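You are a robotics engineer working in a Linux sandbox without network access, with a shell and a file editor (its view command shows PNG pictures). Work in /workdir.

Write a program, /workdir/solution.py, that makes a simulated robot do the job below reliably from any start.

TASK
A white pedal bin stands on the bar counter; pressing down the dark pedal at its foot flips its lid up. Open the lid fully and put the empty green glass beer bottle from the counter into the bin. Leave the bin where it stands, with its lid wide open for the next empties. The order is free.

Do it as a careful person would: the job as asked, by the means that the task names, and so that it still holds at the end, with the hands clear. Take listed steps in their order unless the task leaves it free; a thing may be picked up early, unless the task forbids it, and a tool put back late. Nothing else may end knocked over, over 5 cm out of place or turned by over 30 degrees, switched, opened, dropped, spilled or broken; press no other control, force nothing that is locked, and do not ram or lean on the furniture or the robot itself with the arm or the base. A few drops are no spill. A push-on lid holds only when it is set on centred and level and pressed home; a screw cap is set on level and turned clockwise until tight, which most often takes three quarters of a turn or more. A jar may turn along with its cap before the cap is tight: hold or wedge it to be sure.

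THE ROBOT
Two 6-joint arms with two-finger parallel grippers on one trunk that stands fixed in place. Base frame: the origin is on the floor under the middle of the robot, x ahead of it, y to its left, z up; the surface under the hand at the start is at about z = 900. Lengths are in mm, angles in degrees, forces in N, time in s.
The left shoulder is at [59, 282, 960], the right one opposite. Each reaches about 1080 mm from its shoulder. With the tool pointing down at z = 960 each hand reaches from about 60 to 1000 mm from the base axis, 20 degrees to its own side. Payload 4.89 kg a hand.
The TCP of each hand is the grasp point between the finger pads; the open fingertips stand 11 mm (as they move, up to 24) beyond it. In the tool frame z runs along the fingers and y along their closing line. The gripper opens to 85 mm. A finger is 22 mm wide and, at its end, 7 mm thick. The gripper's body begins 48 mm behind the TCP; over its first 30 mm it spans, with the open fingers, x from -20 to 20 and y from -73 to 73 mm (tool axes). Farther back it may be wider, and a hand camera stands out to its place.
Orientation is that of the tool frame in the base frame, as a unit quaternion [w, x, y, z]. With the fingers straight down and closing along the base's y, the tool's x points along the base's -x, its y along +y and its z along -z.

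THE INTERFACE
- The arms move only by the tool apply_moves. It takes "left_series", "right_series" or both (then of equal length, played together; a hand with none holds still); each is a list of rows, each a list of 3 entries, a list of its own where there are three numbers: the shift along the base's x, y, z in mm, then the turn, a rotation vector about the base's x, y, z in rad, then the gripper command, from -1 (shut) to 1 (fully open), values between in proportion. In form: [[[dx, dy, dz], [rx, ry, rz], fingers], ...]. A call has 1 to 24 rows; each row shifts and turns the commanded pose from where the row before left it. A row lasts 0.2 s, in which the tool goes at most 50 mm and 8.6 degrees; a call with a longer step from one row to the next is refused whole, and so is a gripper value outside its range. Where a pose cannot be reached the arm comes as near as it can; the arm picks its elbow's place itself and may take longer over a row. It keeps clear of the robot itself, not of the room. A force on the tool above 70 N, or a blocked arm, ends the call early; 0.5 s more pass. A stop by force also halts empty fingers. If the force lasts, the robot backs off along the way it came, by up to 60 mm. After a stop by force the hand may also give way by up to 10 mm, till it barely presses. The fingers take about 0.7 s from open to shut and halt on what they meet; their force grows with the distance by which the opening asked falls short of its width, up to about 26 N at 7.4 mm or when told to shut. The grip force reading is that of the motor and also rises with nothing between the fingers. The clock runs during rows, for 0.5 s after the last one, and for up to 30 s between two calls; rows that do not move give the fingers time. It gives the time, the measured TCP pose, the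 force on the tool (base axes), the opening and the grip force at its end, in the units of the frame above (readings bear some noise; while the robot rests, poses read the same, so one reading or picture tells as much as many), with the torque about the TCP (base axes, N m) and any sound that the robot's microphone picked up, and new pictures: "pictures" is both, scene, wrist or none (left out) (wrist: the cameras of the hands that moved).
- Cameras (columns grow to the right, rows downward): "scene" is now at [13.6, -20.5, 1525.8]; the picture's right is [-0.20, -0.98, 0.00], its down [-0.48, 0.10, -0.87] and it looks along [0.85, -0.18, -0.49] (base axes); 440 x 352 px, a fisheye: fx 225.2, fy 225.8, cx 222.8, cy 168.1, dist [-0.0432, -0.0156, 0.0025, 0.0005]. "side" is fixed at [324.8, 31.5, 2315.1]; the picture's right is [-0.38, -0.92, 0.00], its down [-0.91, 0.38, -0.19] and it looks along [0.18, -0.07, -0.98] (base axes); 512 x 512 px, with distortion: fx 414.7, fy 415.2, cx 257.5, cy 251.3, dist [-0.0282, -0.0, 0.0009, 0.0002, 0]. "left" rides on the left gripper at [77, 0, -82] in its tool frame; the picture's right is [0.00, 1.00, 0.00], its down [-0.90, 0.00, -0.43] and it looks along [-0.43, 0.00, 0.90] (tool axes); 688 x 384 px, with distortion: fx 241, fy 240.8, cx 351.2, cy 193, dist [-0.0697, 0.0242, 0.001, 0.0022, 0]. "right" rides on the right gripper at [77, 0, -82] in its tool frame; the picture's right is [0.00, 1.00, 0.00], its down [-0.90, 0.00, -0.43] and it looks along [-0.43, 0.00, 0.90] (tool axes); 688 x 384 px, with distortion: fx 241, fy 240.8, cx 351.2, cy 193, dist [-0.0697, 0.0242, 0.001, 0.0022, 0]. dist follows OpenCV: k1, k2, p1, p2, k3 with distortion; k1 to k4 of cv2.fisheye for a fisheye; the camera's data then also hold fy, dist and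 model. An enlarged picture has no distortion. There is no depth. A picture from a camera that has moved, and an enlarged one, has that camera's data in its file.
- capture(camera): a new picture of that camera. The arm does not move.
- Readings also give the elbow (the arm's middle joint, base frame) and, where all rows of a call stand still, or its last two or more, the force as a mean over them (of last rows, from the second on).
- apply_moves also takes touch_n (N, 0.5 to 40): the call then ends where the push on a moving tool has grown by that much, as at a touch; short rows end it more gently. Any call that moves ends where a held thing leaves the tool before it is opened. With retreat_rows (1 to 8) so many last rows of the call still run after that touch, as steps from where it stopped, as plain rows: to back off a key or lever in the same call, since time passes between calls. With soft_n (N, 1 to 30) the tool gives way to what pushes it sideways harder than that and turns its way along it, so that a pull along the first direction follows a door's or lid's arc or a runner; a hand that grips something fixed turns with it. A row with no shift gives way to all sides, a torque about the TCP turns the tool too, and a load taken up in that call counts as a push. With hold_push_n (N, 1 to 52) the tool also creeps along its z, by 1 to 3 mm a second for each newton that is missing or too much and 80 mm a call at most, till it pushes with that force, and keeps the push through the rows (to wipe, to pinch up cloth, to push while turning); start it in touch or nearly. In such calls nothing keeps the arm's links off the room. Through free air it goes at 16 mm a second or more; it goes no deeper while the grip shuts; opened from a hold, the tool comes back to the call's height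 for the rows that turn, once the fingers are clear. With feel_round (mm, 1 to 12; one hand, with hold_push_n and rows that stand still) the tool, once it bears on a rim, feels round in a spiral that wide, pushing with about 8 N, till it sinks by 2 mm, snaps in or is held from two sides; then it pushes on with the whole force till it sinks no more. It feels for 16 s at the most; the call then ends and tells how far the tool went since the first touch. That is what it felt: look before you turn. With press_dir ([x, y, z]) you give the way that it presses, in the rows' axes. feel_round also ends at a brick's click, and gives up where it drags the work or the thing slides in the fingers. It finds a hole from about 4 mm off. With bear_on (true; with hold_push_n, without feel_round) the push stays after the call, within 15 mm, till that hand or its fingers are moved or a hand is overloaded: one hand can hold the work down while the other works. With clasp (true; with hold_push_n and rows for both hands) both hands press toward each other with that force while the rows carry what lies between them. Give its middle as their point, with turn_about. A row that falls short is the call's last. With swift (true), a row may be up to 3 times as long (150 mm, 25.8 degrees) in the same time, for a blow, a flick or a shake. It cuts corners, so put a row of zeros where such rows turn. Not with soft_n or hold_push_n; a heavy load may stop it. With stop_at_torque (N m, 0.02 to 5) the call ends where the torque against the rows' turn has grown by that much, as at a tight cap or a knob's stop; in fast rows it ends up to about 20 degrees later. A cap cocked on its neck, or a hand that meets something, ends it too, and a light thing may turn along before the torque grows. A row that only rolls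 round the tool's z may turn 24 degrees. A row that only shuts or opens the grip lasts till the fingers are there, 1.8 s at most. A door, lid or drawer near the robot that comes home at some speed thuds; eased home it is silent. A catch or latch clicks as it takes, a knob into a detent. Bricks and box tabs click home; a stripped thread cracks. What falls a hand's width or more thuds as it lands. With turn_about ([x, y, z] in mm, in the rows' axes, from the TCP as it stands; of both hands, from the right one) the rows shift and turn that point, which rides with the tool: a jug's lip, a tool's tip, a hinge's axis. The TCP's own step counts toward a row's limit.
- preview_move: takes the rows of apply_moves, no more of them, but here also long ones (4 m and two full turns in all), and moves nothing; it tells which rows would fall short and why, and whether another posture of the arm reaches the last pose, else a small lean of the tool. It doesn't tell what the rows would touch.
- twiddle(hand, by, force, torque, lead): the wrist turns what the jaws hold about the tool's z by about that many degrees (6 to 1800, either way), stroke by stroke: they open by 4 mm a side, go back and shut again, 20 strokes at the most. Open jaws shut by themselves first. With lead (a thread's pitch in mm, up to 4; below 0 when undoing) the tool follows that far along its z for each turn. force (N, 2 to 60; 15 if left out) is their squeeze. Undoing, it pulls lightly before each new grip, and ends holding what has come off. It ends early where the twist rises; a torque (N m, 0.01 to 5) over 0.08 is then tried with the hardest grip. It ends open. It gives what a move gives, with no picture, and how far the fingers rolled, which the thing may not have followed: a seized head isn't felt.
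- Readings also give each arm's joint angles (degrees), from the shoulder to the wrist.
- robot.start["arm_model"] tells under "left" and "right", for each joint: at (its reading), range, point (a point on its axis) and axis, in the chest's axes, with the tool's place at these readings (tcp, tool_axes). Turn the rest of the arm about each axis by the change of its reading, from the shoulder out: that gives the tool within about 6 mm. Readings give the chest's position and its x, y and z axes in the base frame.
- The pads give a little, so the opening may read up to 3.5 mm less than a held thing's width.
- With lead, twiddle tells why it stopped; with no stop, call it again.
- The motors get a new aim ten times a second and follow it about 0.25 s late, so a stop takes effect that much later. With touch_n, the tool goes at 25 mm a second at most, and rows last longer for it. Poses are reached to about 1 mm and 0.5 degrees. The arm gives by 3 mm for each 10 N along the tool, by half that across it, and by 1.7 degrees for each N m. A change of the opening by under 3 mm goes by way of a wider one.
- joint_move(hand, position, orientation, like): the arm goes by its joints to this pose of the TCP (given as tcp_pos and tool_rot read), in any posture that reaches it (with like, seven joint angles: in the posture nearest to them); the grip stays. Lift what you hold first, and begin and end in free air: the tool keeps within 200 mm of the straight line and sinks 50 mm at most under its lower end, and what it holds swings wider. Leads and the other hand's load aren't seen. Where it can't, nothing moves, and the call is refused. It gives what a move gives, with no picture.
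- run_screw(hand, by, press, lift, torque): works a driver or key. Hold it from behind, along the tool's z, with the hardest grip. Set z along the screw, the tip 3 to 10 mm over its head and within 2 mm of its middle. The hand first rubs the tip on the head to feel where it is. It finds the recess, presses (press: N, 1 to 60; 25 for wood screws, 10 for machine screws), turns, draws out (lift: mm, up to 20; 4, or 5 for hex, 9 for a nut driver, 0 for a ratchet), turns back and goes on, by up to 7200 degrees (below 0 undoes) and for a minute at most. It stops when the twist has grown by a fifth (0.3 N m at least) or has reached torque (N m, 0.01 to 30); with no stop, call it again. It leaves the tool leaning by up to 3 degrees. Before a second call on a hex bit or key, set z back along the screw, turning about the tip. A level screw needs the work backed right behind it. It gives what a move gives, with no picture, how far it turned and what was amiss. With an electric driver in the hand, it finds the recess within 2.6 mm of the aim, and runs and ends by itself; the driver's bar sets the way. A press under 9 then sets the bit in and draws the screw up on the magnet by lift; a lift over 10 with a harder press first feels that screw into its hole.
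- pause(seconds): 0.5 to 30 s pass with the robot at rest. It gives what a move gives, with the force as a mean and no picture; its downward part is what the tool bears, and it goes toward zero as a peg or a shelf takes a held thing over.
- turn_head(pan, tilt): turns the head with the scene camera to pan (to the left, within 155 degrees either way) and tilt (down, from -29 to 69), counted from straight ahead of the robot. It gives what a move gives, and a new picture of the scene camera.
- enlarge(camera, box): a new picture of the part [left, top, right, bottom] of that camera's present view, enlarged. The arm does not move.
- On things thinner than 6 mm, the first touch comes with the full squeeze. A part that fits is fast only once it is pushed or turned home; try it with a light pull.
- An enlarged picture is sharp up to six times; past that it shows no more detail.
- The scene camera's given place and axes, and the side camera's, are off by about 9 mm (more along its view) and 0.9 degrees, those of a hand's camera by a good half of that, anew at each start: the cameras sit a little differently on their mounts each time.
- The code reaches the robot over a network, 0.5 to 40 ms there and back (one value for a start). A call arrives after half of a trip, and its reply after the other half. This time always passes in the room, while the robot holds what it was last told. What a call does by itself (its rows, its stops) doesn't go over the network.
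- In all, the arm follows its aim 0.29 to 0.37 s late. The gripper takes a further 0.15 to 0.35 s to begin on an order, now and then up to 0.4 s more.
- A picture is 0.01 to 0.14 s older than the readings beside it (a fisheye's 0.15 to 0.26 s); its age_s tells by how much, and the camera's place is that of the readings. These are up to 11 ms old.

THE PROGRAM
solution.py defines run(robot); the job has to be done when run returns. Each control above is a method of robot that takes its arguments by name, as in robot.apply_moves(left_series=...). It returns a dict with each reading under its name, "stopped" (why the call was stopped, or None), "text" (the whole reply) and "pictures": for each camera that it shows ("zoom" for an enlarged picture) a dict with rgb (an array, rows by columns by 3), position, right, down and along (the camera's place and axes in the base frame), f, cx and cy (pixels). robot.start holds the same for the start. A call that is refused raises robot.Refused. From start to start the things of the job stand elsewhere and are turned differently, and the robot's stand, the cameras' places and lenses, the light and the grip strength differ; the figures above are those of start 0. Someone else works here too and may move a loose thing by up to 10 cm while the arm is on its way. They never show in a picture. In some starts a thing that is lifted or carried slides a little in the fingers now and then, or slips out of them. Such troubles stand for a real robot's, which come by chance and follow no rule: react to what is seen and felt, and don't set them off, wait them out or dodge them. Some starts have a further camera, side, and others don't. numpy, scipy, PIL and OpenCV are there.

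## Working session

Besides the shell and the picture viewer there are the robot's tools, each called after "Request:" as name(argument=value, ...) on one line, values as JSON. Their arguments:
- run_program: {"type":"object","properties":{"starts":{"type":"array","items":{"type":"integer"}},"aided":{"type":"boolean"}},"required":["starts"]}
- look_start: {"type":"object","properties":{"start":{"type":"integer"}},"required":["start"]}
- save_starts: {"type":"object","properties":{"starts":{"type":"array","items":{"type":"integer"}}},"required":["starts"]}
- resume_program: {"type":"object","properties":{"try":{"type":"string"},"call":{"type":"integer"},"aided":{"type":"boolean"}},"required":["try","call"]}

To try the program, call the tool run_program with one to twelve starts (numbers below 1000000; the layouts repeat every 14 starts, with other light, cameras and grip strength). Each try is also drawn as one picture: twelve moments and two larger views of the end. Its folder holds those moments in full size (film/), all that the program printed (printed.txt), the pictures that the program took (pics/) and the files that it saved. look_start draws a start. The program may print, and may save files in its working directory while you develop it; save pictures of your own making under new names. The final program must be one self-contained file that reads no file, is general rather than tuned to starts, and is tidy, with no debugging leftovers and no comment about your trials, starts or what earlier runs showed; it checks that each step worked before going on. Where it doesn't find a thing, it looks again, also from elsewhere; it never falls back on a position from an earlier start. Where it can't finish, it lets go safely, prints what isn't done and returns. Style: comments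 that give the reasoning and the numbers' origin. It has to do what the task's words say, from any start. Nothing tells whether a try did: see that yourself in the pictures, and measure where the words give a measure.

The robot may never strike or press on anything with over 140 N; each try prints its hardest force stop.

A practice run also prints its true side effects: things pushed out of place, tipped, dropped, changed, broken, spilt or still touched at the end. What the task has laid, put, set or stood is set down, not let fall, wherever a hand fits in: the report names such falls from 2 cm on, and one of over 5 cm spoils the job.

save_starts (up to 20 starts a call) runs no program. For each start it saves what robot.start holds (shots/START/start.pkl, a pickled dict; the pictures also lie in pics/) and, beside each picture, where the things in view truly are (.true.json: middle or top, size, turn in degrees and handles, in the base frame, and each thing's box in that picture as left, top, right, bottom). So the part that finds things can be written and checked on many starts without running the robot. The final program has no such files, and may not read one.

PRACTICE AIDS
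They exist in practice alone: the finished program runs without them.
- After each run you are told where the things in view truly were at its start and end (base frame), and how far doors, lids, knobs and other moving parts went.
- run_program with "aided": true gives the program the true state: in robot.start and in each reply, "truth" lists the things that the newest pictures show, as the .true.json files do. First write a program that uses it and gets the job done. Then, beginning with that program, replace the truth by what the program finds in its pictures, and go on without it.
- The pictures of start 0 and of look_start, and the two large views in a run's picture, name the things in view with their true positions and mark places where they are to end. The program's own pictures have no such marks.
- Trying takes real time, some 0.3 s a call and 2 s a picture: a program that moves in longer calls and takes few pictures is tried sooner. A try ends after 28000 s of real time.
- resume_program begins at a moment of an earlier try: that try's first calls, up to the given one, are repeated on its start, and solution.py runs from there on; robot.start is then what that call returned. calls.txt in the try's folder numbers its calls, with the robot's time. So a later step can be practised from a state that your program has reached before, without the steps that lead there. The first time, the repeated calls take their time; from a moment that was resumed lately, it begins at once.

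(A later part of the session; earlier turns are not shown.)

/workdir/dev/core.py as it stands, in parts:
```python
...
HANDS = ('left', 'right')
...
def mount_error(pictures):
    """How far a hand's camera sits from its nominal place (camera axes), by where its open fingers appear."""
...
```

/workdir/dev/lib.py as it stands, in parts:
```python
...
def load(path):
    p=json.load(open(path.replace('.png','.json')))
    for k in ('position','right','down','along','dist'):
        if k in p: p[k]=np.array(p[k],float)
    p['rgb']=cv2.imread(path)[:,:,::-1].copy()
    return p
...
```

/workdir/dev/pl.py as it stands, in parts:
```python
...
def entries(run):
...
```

```bash
cd /workdir/dev; cat aid.py pl.py v2.py lib.py
```

```text
class Aided(Job):
    th = {}; n = 0
    def call(self, control, **args):
        holder = [h for h in HANDS if self.held[h] is not None and h + '_series' in args]
        if holder: args['pictures'] = 'wrist'
        reply = super().call(control, **args); self.n += 1
        for t in reply.get('truth', []):
            old = self.th.get(t['name'])
            if old and t['name'] not in ('pedal bin lid', 'pedal') and sys._getframe(2).f_code.co_name != 'retire' and not any(h is not None for h in self.held.values()) and np.linalg.norm(np.subtract(old['centre'], t['centre'])) > 3:
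                print('  MOVED', t['name'], old['centre'], t['centre'], t.get('tilt'), self.now['time_s'])
            self.th[t['name']] = t
        if holder: self.see_held(holder[0], [])
        if reply.get('heard'): print('  heard', reply['heard'], self.now['time_s'])
        return reply
    def picture(self, hand):
        p = super().picture(hand)
        self.log.append(dict(n=self.n, hand=hand, t=self.now['time_s'], pose=self.pose(hand), width=self.width(hand), truth=dict(self.th), held=self.held[hand], other=self.joints(OTHER[hand]), why=sys._getframe(1).f_code.co_name + '/' + sys._getframe(2).f_code.co_name))
        pickle.dump(self.log, open('log.pkl', 'wb'))
        return p
    def true_bottle(self):
        b = self.th['empty beer bottle']
        return np.array(b['centre']) - 114 * UP, UP
    def see_room(self, views):
        th, room = self.th, self.room
        b = th['pedal bin']; room.bin = np.r_[b['centre'][:2], 900.]; room.facing = b['yaw'] - 90.
        room.shade = np.r_[th['bar lamp switch']['centre'][:2], 900.] + [-2, 147, 0]; room.lamp_facing = 103.
        room.bottle = self.true_bottle(); self.see_lid(views)
        n = th['paper napkins']; h = heading(n['yaw']); c = np.array(n['centre'])
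        room.clutter = lambda p: np.minimum(to_block(np.abs((p-c)@h)-78, np.abs((p-c)@np.cross(UP,h))-30, p[...,2]-1030), to_block(c[1]+110-p[...,1], p[...,2]-1000, 300-p[...,0]))
    def see_lid(self, views):
        self.room.lid = (self.th['pedal bin lid']['now'],)
    def check_bin(self, views):
        if np.linalg.norm(self.room.bin[:2] - self.th['pedal bin']['centre'][:2]) > 8: raise Stuck('bin moved')
    def check_bottle(self, views):
        if np.linalg.norm(self.room.bottle[0] - self.true_bottle()[0]) > 8: raise Stuck('bottle moved')
    def see_held(self, hand, views):
        b = self.th['empty beer bottle']; tcp, rot = self.pose(hand)
        base, axis = self.held[hand]
        up = rot[2]; side = np.cross([0, 1, 0], axis)
        print('  held', self.now['time_s'], (((b['centre'] - tcp) @ rot - base - 114 * axis) @ np.c_[side, [0, 1, 0], axis]).round().astype(int), 'tilt', b['tilt'], 'tool', round(np.degrees(np.arctan2(up @ side, up @ axis))), round(np.degrees(np.arcsin(up[1]))), 'w', self.width(hand))

import sys, pickle, time
def run(robot):
    job = Aided(robot); job.log = []; room = job.room
    job.th.update({t['name']: t for t in robot.start['truth']})
    for hand in HANDS:
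        job.shift(hand, 150 * UP, 30)
    for attempt in range(10):
        try:
            job.survey()
            print('survey', job.now['time_s'], room.bin[:2], room.facing, room.lid, job.bin_moved.round())
            if room.lid[0] < 85:
                if room.to_lamp(room.lid_edge(*SWING)).min() < 2:
                    job.push_bin(shift_near(room, np.zeros(3), SWING, 5))
                    continue
                job.look_at(room.on_bin(165, 0, PEDAL_TOP), -heading(room.facing) - 1.3 * UP, 400)
                job.open_lid()
            elif not job.binned:
                shift = job.shift_for_hand()
                if shift is not None: job.push_bin(shift); continue
                job.look_at(room.bottle[0] + 120 * UP, heading(0) - 0.8 * UP, 350)
                job.pick()
                job.put([h for h in HANDS if job.held[h] is not None][0])
                job.look_at(room.bin + 228 * UP, -UP, 280)
            else:
                back = shift_near(room, -job.bin_moved, [LID_OPEN], 3)
                if np.linalg.norm(back) < 7: break
                job.push_bin(back)
        except Stuck as e:
            print('STUCK', e, job.now['time_s'])
            if job.binned or not ('moved' in str(e) or 'slipped' in str(e)): break
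            for hand in HANDS: job.fingers(hand, 85); job.picture(hand); job.shift(hand, 60 * UP, 10); job.picture(hand)
            room.bottle = job.true_bottle()
            if job.th['empty beer bottle']['tilt'] > 20: job.survey(); break
            for hand in HANDS: job.retire(hand)
    print('end', job.now['time_s'], time.process_time())
from core import *
import json, lib, glob, pickle, os
from lib import load, bright, mosaic
np.set_printoptions(suppress=True, linewidth=160, precision=1)
def entries(run):
    run=glob.glob(f'/workdir/runs/{run}*')[0] if not run.startswith('/') else run
    log=pickle.load(open(run+'/log.pkl','rb'))
    fs=[f for f in sorted(glob.glob(run+'/pics/*.png')) if ('left' in f or 'right' in f) and not os.path.basename(f).startswith('000')]
    it=iter(fs)
    for e in log:
        for f in it:
            if e['hand'] in f.split('/')[-1] and np.linalg.norm(json.load(open(f[:-3]+'json'))['position']-e['pose'][0]-e['pose'][1]@CAMERA_AT)<4: e['file']=f; break
    return log
def draw(v,pts,im=None,col=(0,0,255),k=2):
    if im is None: im=cv2.resize(bright(v.rgb,0.7),None,fx=k,fy=k,interpolation=cv2.INTER_CUBIC)
    for z in v.pixel(pts).ravel():
        if np.isfinite(z): cv2.circle(im,(int((z.real+.5)*k*16-8),int((z.imag+.5)*k*16-8)),20,col,-1,cv2.LINE_AA,4)
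    return im
def crop(v,im,pts,m=25,k=2):
    z=v.pixel(pts).ravel(); z=z[np.isfinite(z)]
    if not len(z): return im
    return im[max(int((z.imag.min()-m)*k),0):int((z.imag.max()+m)*k),max(int((z.real.min()-m)*k),0):int((z.real.max()+m)*k)]
def views(run, cache={}):
    es=entries(run); err={}
    for hand in HANDS:
        err[hand]=mount_error([load(e['file']) for e in es if e['hand']==hand and e['width']>84][:4])[0]
    for e in es: e['v']=View(load(e['file']),err[e['hand']])
    return es
from pl import *
import sys
es=entries(sys.argv[1])
sel=[int(a) for a in sys.argv[2:]] or range(len(es))
ims=[bright(load(es[k]['file'])['rgb'],0.75) for k in sel]
mosaic(ims,2,688,384,'m.png',[f"{k} {es[k]['why']}" for k in sel])
import numpy as np, cv2, json, pickle, glob
def load(path):
    p=json.load(open(path.replace('.png','.json')))
    for k in ('position','right','down','along','dist'):
        if k in p: p[k]=np.array(p[k],float)
    p['rgb']=cv2.imread(path)[:,:,::-1].copy()
    return p
def axes(p): return np.array([p['right'],p['down'],p['along']])
def project(p,X):
    c=(np.asarray(X,float)-p['position'])@axes(p).T
    z=np.maximum(c[...,2],1e-6); x=c[...,0]/z; y=c[...,1]/z
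    m=p.get('model'); 
    if m=='fisheye':
        rr=np.hypot(c[...,0],c[...,1])+1e-9; t=np.arctan2(rr,c[...,2]); k=p['dist']
        td=t*(1+k[0]*t**2+k[1]*t**4+k[2]*t**6+k[3]*t**8); x=c[...,0]/rr*td; y=c[...,1]/rr*td
    elif m=='radial':
        k1,k2,p1,p2,k3=p['dist']; r2=x*x+y*y; g=1+k1*r2+k2*r2**2+k3*r2**3
        x,y=x*g+2*p1*x*y+p2*(r2+2*x*x), y*g+p1*(r2+2*y*y)+2*p2*x*y
    return np.stack([p['f']*x+p['cx'],p.get('fy',p['f'])*y+p['cy']],-1)
def ray(p,uv):
    uv=np.array(uv,float).reshape(-1,1,2); K=np.array([[p['f'],0,p['cx']],[0,p.get('fy',p['f']),p['cy']],[0,0,1]])
    m=p.get('model')
    if m=='fisheye': n=cv2.fisheye.undistortPoints(uv,K,np.array(p['dist']))
    elif m=='radial': n=cv2.undistortPoints(uv,K,np.array(p['dist']))
    else: n=cv2.undistortPoints(uv,K,None)
    d=np.c_[n[:,0],np.ones(len(n))]@axes(p); return d/np.linalg.norm(d,axis=1)[:,None]
def hit(p,uv,axis,val):
    d=ray(p,uv); t=(val-p['position'][axis])/d[:,axis]; return p['position']+d*t[:,None]
def tri(obs):
    A=np.zeros((3,3));b=np.zeros(3)
    for p,uv in obs:
        d=ray(p,uv)[0]; M=np.eye(3)-np.outer(d,d); A+=M; b+=M@p['position']
    X=np.linalg.solve(A,b); return X.round(0),[np.round(np.linalg.norm(np.cross(X-p['position'],ray(p,uv)[0])),1) for p,uv in obs]
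def start(i): return pickle.load(open(f'/workdir/shots/{i}/start.pkl','rb'))
def truth(i):
    th={}
    for f in glob.glob(f'/workdir/shots/{i%14}/pics/*.true.json'):
        for t in json.load(open(f))['things']: th[t['name']]=t
    return th
def bright(rgb,g=0.65): return (255*(rgb[:,:,::-1]/255.)**g).astype(np.uint8)
def mosaic(ims,cols,w,h,path,labels=None):
    out=[]
    for k,im in enumerate(ims):
        c=np.zeros((h,w,3),np.uint8); s=min(w/im.shape[1],h/im.shape[0]); im=cv2.resize(im,None,fx=s,fy=s,interpolation=cv2.INTER_CUBIC if s>1 else cv2.INTER_AREA)[:h,:w]; c[:im.shape[0],:im.shape[1]]=im
        if labels is not None: cv2.putText(c,str(labels[k]),(3,16),0,0.55,(0,255,255),1,cv2.LINE_AA)
        out.append(c)
    while len(out)%cols: out.append(np.zeros((h,w,3),np.uint8))
    cv2.imwrite(path,np.vstack([np.hstack(out[k:k+cols]) for k in range(0,len(out),cols)]))
```

```bash
cd /workdir/dev; ls ../runs | tr '\n' ' '; python3 -c "
from pl import *
es=entries('023_start23')
for k,e in enumerate(es): print(k,e['hand'],e['why'],e['t'],e.get('file','').split('/')[-1])
for n,t in es[5]['truth'].items(): print(t)
"; python3 v2.py 023_start23 0 1 2 3 4 5
```

```text
002_start13 003_start7 004_start7 005_start7 006_start7 007_start7 008_start2 008_start5 009_start5 010_start2 011_start5 012_start2 013_start2 014_start1 014_start2 014_start5 015_start5 016_start1 017_start5 018_start0 018_start3 018_start5 019_start0 019_start1 019_start11 019_start8 020_start2 021_start2 022_start2 023_start15 023_start18 023_start20 023_start21 023_start23 023_start24 023_start25 023_start26 0 left look_from/survey 11.7 006_left.png
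1 left look_from/survey 13.9 009_left.png
2 left look_from/survey 21.4 013_left.png
3 right look_from/survey 25.0 015_right.png
4 right look_from/survey 33.7 019_right.png
5 right look_from/survey 36.2 022_right.png
6 left look_at/run 40.3 024_left.png
7 left look_from/retire 44.2 027_left.png
8 left open_lid/run 58.5 033_left.png
9 right open_lid/run 58.5 034_right.png
10 right open_lid/run 88.8 056_right.png
11 right ease_lid_over/open_lid 94.3 059_right.png
12 right look_from/retire 114.7 067_right.png
13 left look_from/retire 124.8 071_left.png
14 left look_from/survey 138.2 078_left.png
15 left look_from/survey 140.3 080_left.png
16 left look_from/survey 147.8 084_left.png
17 right look_from/survey 155.3 087_right.png
18 right look_from/survey 164.0 091_right.png
19 right look_from/survey 166.6 093_right.png
20 left look_at/run 175.5 096_left.png
21 left look_from/retire 180.0 098_left.png
22 left pick/run 190.2 101_left.png
23 right pick/run 190.2 102_right.png
24 left pick/run 194.5 104_left.png
25 right pick/run 194.5 105_right.png
26 left pick/run 201.8 107_left.png
27 right pick/run 201.8 111_right.png
28 left put/run 212.7 113_left.png
29 right put/run 212.7 116_right.png
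30 left put/run 221.7 121_left.png
31 left look_from/retire 230.7 125_left.png
32 right look_at/run 241.4 130_right.png
33 right look_from/retire 249.2 133_right.png
34 left look_from/survey 256.8 137_left.png
35 left look_from/survey 258.9 139_left.png
36 left look_from/survey 266.4 142_left.png
37 right look_from/survey 273.9 146_right.png
38 right look_from/survey 282.6 149_right.png
39 right look_from/survey 285.2 151_right.png
{'name': 'pedal bin lid', 'centre': [697.0, -100.0, 1263.0], 'handles': [[561.0, -100.0, 1251.0]], 'moves': 'turns', 'axis': [0.0, 1.0, 0.0], 'pivot': [823.0, -100.0, 1249.0], 'now': -0.0, 'shut_open': [0.0, 94.0]}
{'name': 'empty beer bottle', 'centre': [460.0, -100.0, 1014.0], 'size': [60.0, 60.0, 228.0], 'yaw': -9.0, 'tilt': 0, 'foot_top_z': [900.0, 1128.0]}
{'name': 'pedal bin', 'centre': [698.0, -100.0, 1072.0], 'size': [250.0, 250.0, 345.0], 'yaw': -90.0, 'tilt': 0, 'foot_top_z': [900.0, 1245.0]}
{'name': 'paper cup', 'centre': [519.0, 352.0, 933.0], 'size': [66.0, 66.0, 65.0], 'yaw': -90.0, 'tilt': 0, 'foot_top_z': [900.0, 965.0]}
{'name': 'olive money case lid', 'centre': [575.0, 471.0, 979.0], 'handles': [[505.0, 466.0, 979.0]], 'moves': 'turns', 'axis': [-0.07, 1.0, 0.0], 'pivot': [641.0, 476.0, 972.0], 'now': -0.0, 'shut_open': [0.0, 95.0]}
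{'name': 'cream bowl', 'centre': [616.0, 276.0, 928.0], 'size': [140.0, 136.0, 56.0], 'yaw': -90.0, 'tilt': 0, 'foot_top_z': [900.0, 956.0]}
{'name': 'marker pen', 'centre': [526.0, 166.0, 909.0], 'size': [100.0, 20.0, 18.0], 'yaw': 5.0, 'tilt': 0, 'foot_top_z': [900.0, 918.0]}
{'name': 'yellow token tin lid', 'centre': [414.0, 479.0, 969.0], 'handles': [[354.0, 474.0, 969.0]], 'moves': 'turns', 'axis': [-0.07, 1.0, 0.0], 'pivot': [470.0, 483.0, 962.0], 'now': -0.0, 'shut_open': [0.0, 95.0]}
{'name': 'paper napkins', 'centre': [644.0, 105.0, 966.0], 'size': [147.0, 37.0, 124.0], 'yaw': -70.0, 'tilt': 0, 'foot_top_z': [904.0, 1028.0]}
{'name': 'pedal', 'centre': [548.0, -100.0, 939.0], 'handles': [[545.0, -100.0, 944.0]], 'moves': 'turns', 'axis': [0.0, -1.0, 0.0], 'pivot': [793.0, -100.0, 936.0], 'now': -0.0, 'shut_open': [0.0, 6.0]}
{'name': 'order pad', 'centre': [389.0, 227.0, 904.0], 'size': [100.0, 150.0, 8.0], 'yaw': -110.0, 'tilt': 0, 'foot_top_z': [900.0, 908.0]}
{'name': 'bar lamp switch', 'centre': [640.0, -421.0, 919.0], 'handles': [[640.0, -421.0, 922.0]], 'moves': 'turns', 'axis': [1.0, 0.0, 0.0], 'pivot': [640.0, -420.0, 917.0], 'now': 10.0, 'shut_open': [-10.0, 10.0]}
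{'name': 'olive money case', 'centre': [576.0, 471.0, 935.0], 'size': [120.0, 130.0, 71.0], 'yaw': -86.0, 'tilt': 0, 'foot_top_z': [900.0, 971.0]}
{'name': 'yellow token tin', 'centre': [415.0, 479.0, 930.0], 'size': [70.0, 110.0, 61.0], 'yaw': -86.0, 'tilt': 0, 'foot_top_z': [900.0, 961.0]}
{'name': 'napkin holder', 'centre': [644.0, 105.0, 947.0], 'size': [150.0, 55.0, 93.0], 'yaw': -70.0, 'tilt': 0, 'foot_top_z': [900.0, 993.0]}
{'name': 'sticky notes', 'centre': [481.0, 64.0, 905.0], 'size': [76.0, 76.0, 10.0], 'yaw': -80.0, 'tilt': 0, 'foot_top_z': [900.0, 910.0]}
```

View /workdir/dev/m.png

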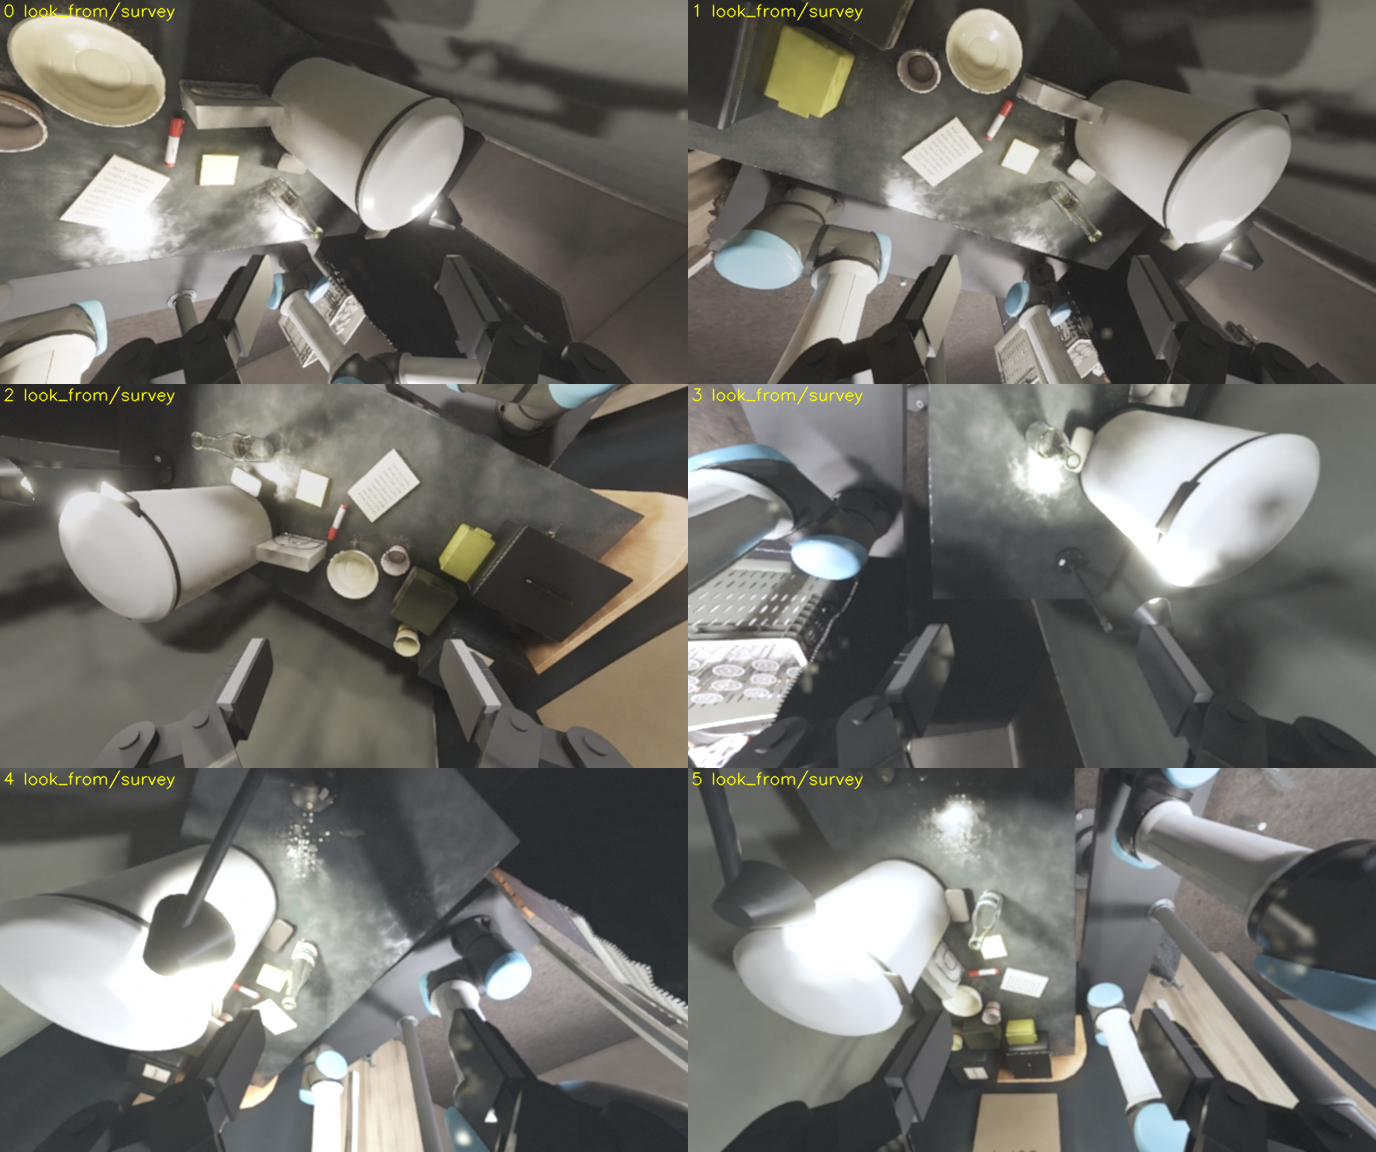

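```bash
cd /workdir/runs; for r in 023_start18 023_start20 023_start21 023_start26 023_start15 023_start24 023_start25; do echo == $r; grep -E "held|pick|weight|STUCK|down" $r/printed.txt | awk '{ if ($1=="held") { $1=""; printf "%s |", $0 } else print "\n" $0 }' | sed 's/tilt/t/g; s/tool//g; s/  */ /g' | cut -c1-900; done
```

```text
== 023_start18

pick left 25 -25.0 -12.0
 197.3 [ 0 1 -14] t 0 0 0 w 26.0 |
weight -2.08 26.0 38.2
 198.8 [ 0 1 -14] t 0 0 0 w 26.0 | 202.3 [ 0 0 -14] t 3 -2 2 w 26.0 | 206.3 [ -1 1 -15] t 31 -8 29 w 26.0 | 210.3 [ -1 0 -21] t 0 0 0 w 25.4 | 210.3 [ -1 0 -21] t 0 0 0 w 25.4 | 211.5 [ -1 0 -21] t 0 0 0 w 25.4 |
down True [-1. -0. 21.] 0.42

STUCK the bottle did not come to stand on the floor of the bin 213.0
== 023_start20

pick left 25 -0.0 180.0
 203.2 [ -1 -4 -70] t 0 0 0 w 0.0 |
STUCK the bottle has slipped out of the fingers 203.2

pick left 25 -0.0 0.0
 286.3 [-1 -1 0] t 0 0 0 w 27.9 |
weight -2.12 27.9 40.8
 287.8 [-1 0 0] t 0 0 0 w 27.9 | 293.1 [ 0 4 -20] t 29 2 -31 w 25.1 | 297.3 [ 0 2 -31] t 0 0 -1 w 24.1 | 297.3 [ 0 2 -31] t 0 0 -1 w 24.1 | 298.6 [ -1 2 -31] t 0 0 -1 w 24.1 |
down True [-1. -1. 31.] 0.04

STUCK the bottle did not come to stand on the floor of the bin 300.1
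== 023_start21

pick right 26 15.0 -144.0
 203.8 [ -1 1 -23] t 0 0 0 w 26.7 |
weight -2.05 26.7 42.8
 205.3 [ -1 1 -23] t 0 0 0 w 26.7 | 211.6 [ 0 1 -23] t 28 0 28 w 26.2 | 216.2 [ -2 1 -24] t 1 0 1 w 26.2 | 216.2 [ -2 1 -24] t 1 0 1 w 26.2 | 217.6 [ -2 1 -23] t 1 0 1 w 26.2 |
down True [ 1. 1. 24.] -0.42

STUCK the bottle did not come to stand on the floor of the bin 219.1
== 023_start26

pick left 25 -12.0 -174.0
 189.6 [ -1 1 -23] t 1 0 0 w 26.0 |
weight -2.33 26.0 31.0
 191.2 [ -1 1 -23] t 1 0 0 w 26.0 | 197.3 [ 4 4 -23] t 24 -3 -26 w 25.6 | 202.0 [ 4 4 -27] t 3 -1 -1 w 24.7 | 202.0 [ 4 4 -27] t 3 -1 -1 w 24.7 | 203.3 [ 4 3 -27] t 4 0 0 w 24.7 |
down True [-1. -1. 28.] 0.35

STUCK the bottle did not come to stand on the floor of the bin 204.8
== 023_start15

pick left 13 -35.0 168.0
 373.2 [0 0 0] t 0 0 0 w 28.8 |
weight -2.1 28.8 36.7
 374.8 [0 0 0] t 0 0 0 w 28.8 | 380.3 [ 0 0 -1] t 12 10 -8 w 28.8 | 384.4 [-1 0 0] t 29 -4 -29 w 28.8 | 392.0 [0 0 0] t 15 -5 -15 w 28.8 | 399.7 [0 0 0] t 0 0 0 w 28.8 | 399.7 [0 0 0] t 0 0 0 w 28.8 | 402.8 [0 1 0] t 0 0 0 w 28.8 |
down True [-0. -1. 0.] -0.1

STUCK neither hand can reach the side of the bin 547.2
== 023_start24

pick right 25 -25.0 -84.0
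 192.0 [1 0 1] t 1 0 0 w 27.5 |
weight -2.17 27.5 45.0
 193.6 [ 1 -1 0] t 1 0 0 w 27.5 | 199.2 [ 1 -1 0] t 26 -3 -25 w 27.5 | 203.5 [ 1 -1 1] t 1 0 0 w 27.5 | 203.5 [ 1 -1 0] t 1 0 0 w 27.5 | 206.6 [ 1 -1 1] t 1 0 0 w 27.5 |
down True [-0. -0. 0.] -1.91
== 023_start25

pick right 15 -35.0 126.0
 269.3 [0 0 0] t 0 0 0 w 27.2 |
weight -2.42 27.2 23.6
 270.8 [0 0 0] t 0 0 0 w 27.2 | 279.0 [-3 -1 -1] t 9 11 -4 w 27.2 | 284.1 [-4 1 0] t 7 10 -3 w 27.2 | 289.2 [-4 0 0] t 7 1 -7 w 27.2 | 292.6 [-4 0 -1] t 4 0 0 w 27.2 | 292.6 [-4 0 -1] t 4 0 0 w 27.2 | 295.5 [-5 0 0] t 4 0 0 w 27.2 |
down True [-0. 0. 2.] -1.06
```

```bash
cd /workdir/dev; python3 v2.py 023_start23 6 8 10 11 14 17 18 19
```

```text
(no output)
```

View /workdir/dev/m.png

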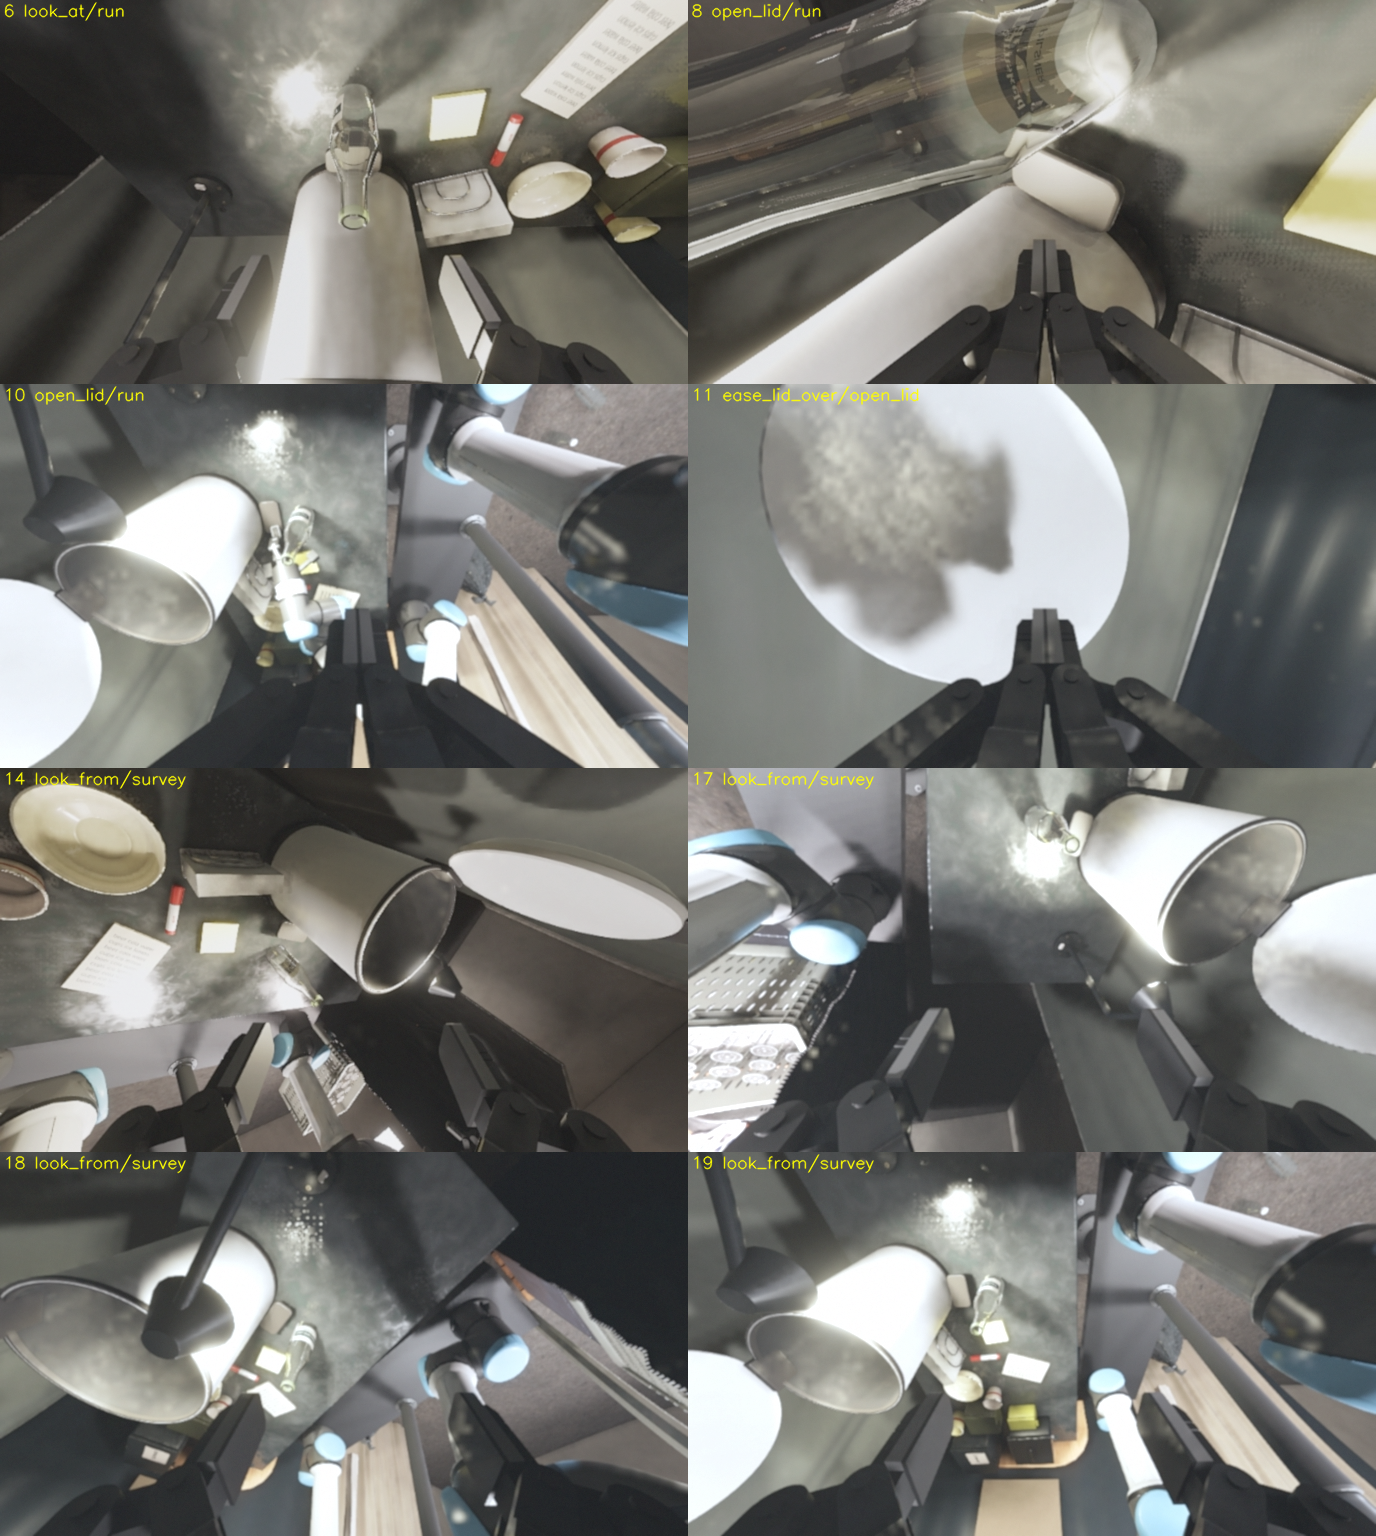

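```bash
cd /workdir/dev; cat > mkdata.py <<'E'
from pl import *
import sys
path='data.pkl'
D=pickle.load(open(path,'rb')) if os.path.exists(path) else {}
for run in sorted(glob.glob('/workdir/runs/0*')):
    name=os.path.basename(run)
    if name in D or name<'018' or name[:3] in('020','021','022') or not os.path.exists(run+'/log.pkl'): continue
    es=entries(run)
    err={h:mount_error([load(e['file']) for e in es[:6] if e['hand']==h])[0] for h in HANDS}
    D[name]=dict(es=es,err=err); print(name,len(es),err)
pickle.dump(D,open(path,'wb'))
E
time python3 mkdata.py
```

```text
018_start0 38 {'left': array([ 4.3, -6. , -4.5]), 'right': array([-3.2, -1.3, -4.5])}
018_start3 54 {'left': array([-0.2,  1.7,  2.6]), 'right': array([ 8.4, -0.4,  9.8])}
018_start5 54 {'left': array([ 0.4,  0.9, -2.6]), 'right': array([-0.2, -2.1,  9.8])}
019_start0 33 {'left': array([ 4.3, -6. , -4.5]), 'right': array([-3.2, -1.3, -4.5])}
019_start1 29 {'left': array([  1.9,  -0.4, -12. ]), 'right': array([ 2.4,  1.9, 12. ])}
019_start11 18 {'left': array([-9.6,  1.9, -1.1]), 'right': array([0. , 1.1, 0. ])}
019_start8 54 {'left': array([-1.5, -1.5,  1.5]), 'right': array([ 6.9,  1.1, -7.1])}
023_start15 61 {'left': array([ 2.1, -0.8, 16.1]), 'right': array([ 0.8, -3.2,  0.4])}
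023_start18 30 {'left': array([ 5.2,  3.9, -1.1]), 'right': array([ 1.5,  3. , -4.9])}
023_start20 48 {'left': array([ 0.4, -2.4,  0.8]), 'right': array([-4.9,  1.5,  6.8])}
023_start21 30 {'left': array([ 2.1, -3.2, -9.8]), 'right': array([-2.1,  0.6, -4.9])}
023_start23 40 {'left': array([-2.1, -8.1, -2.2]), 'right': array([-2.6,  1.1,  8.6])}
023_start24 40 {'left': array([-1.1, -0.2, -9.4]), 'right': array([ 2.6, -2.2,  4.5])}
023_start25 47 {'left': array([-1.1, -4.9, -0.8]), 'right': array([ 2.2,  4.1, -7.1])}
023_start26 30 {'left': array([-1.5, -3.2,  4.5]), 'right': array([1.5, 0.4, 8.2])}
real	0m8.014s
user	0m7.296s
sys	0m0.870s
```

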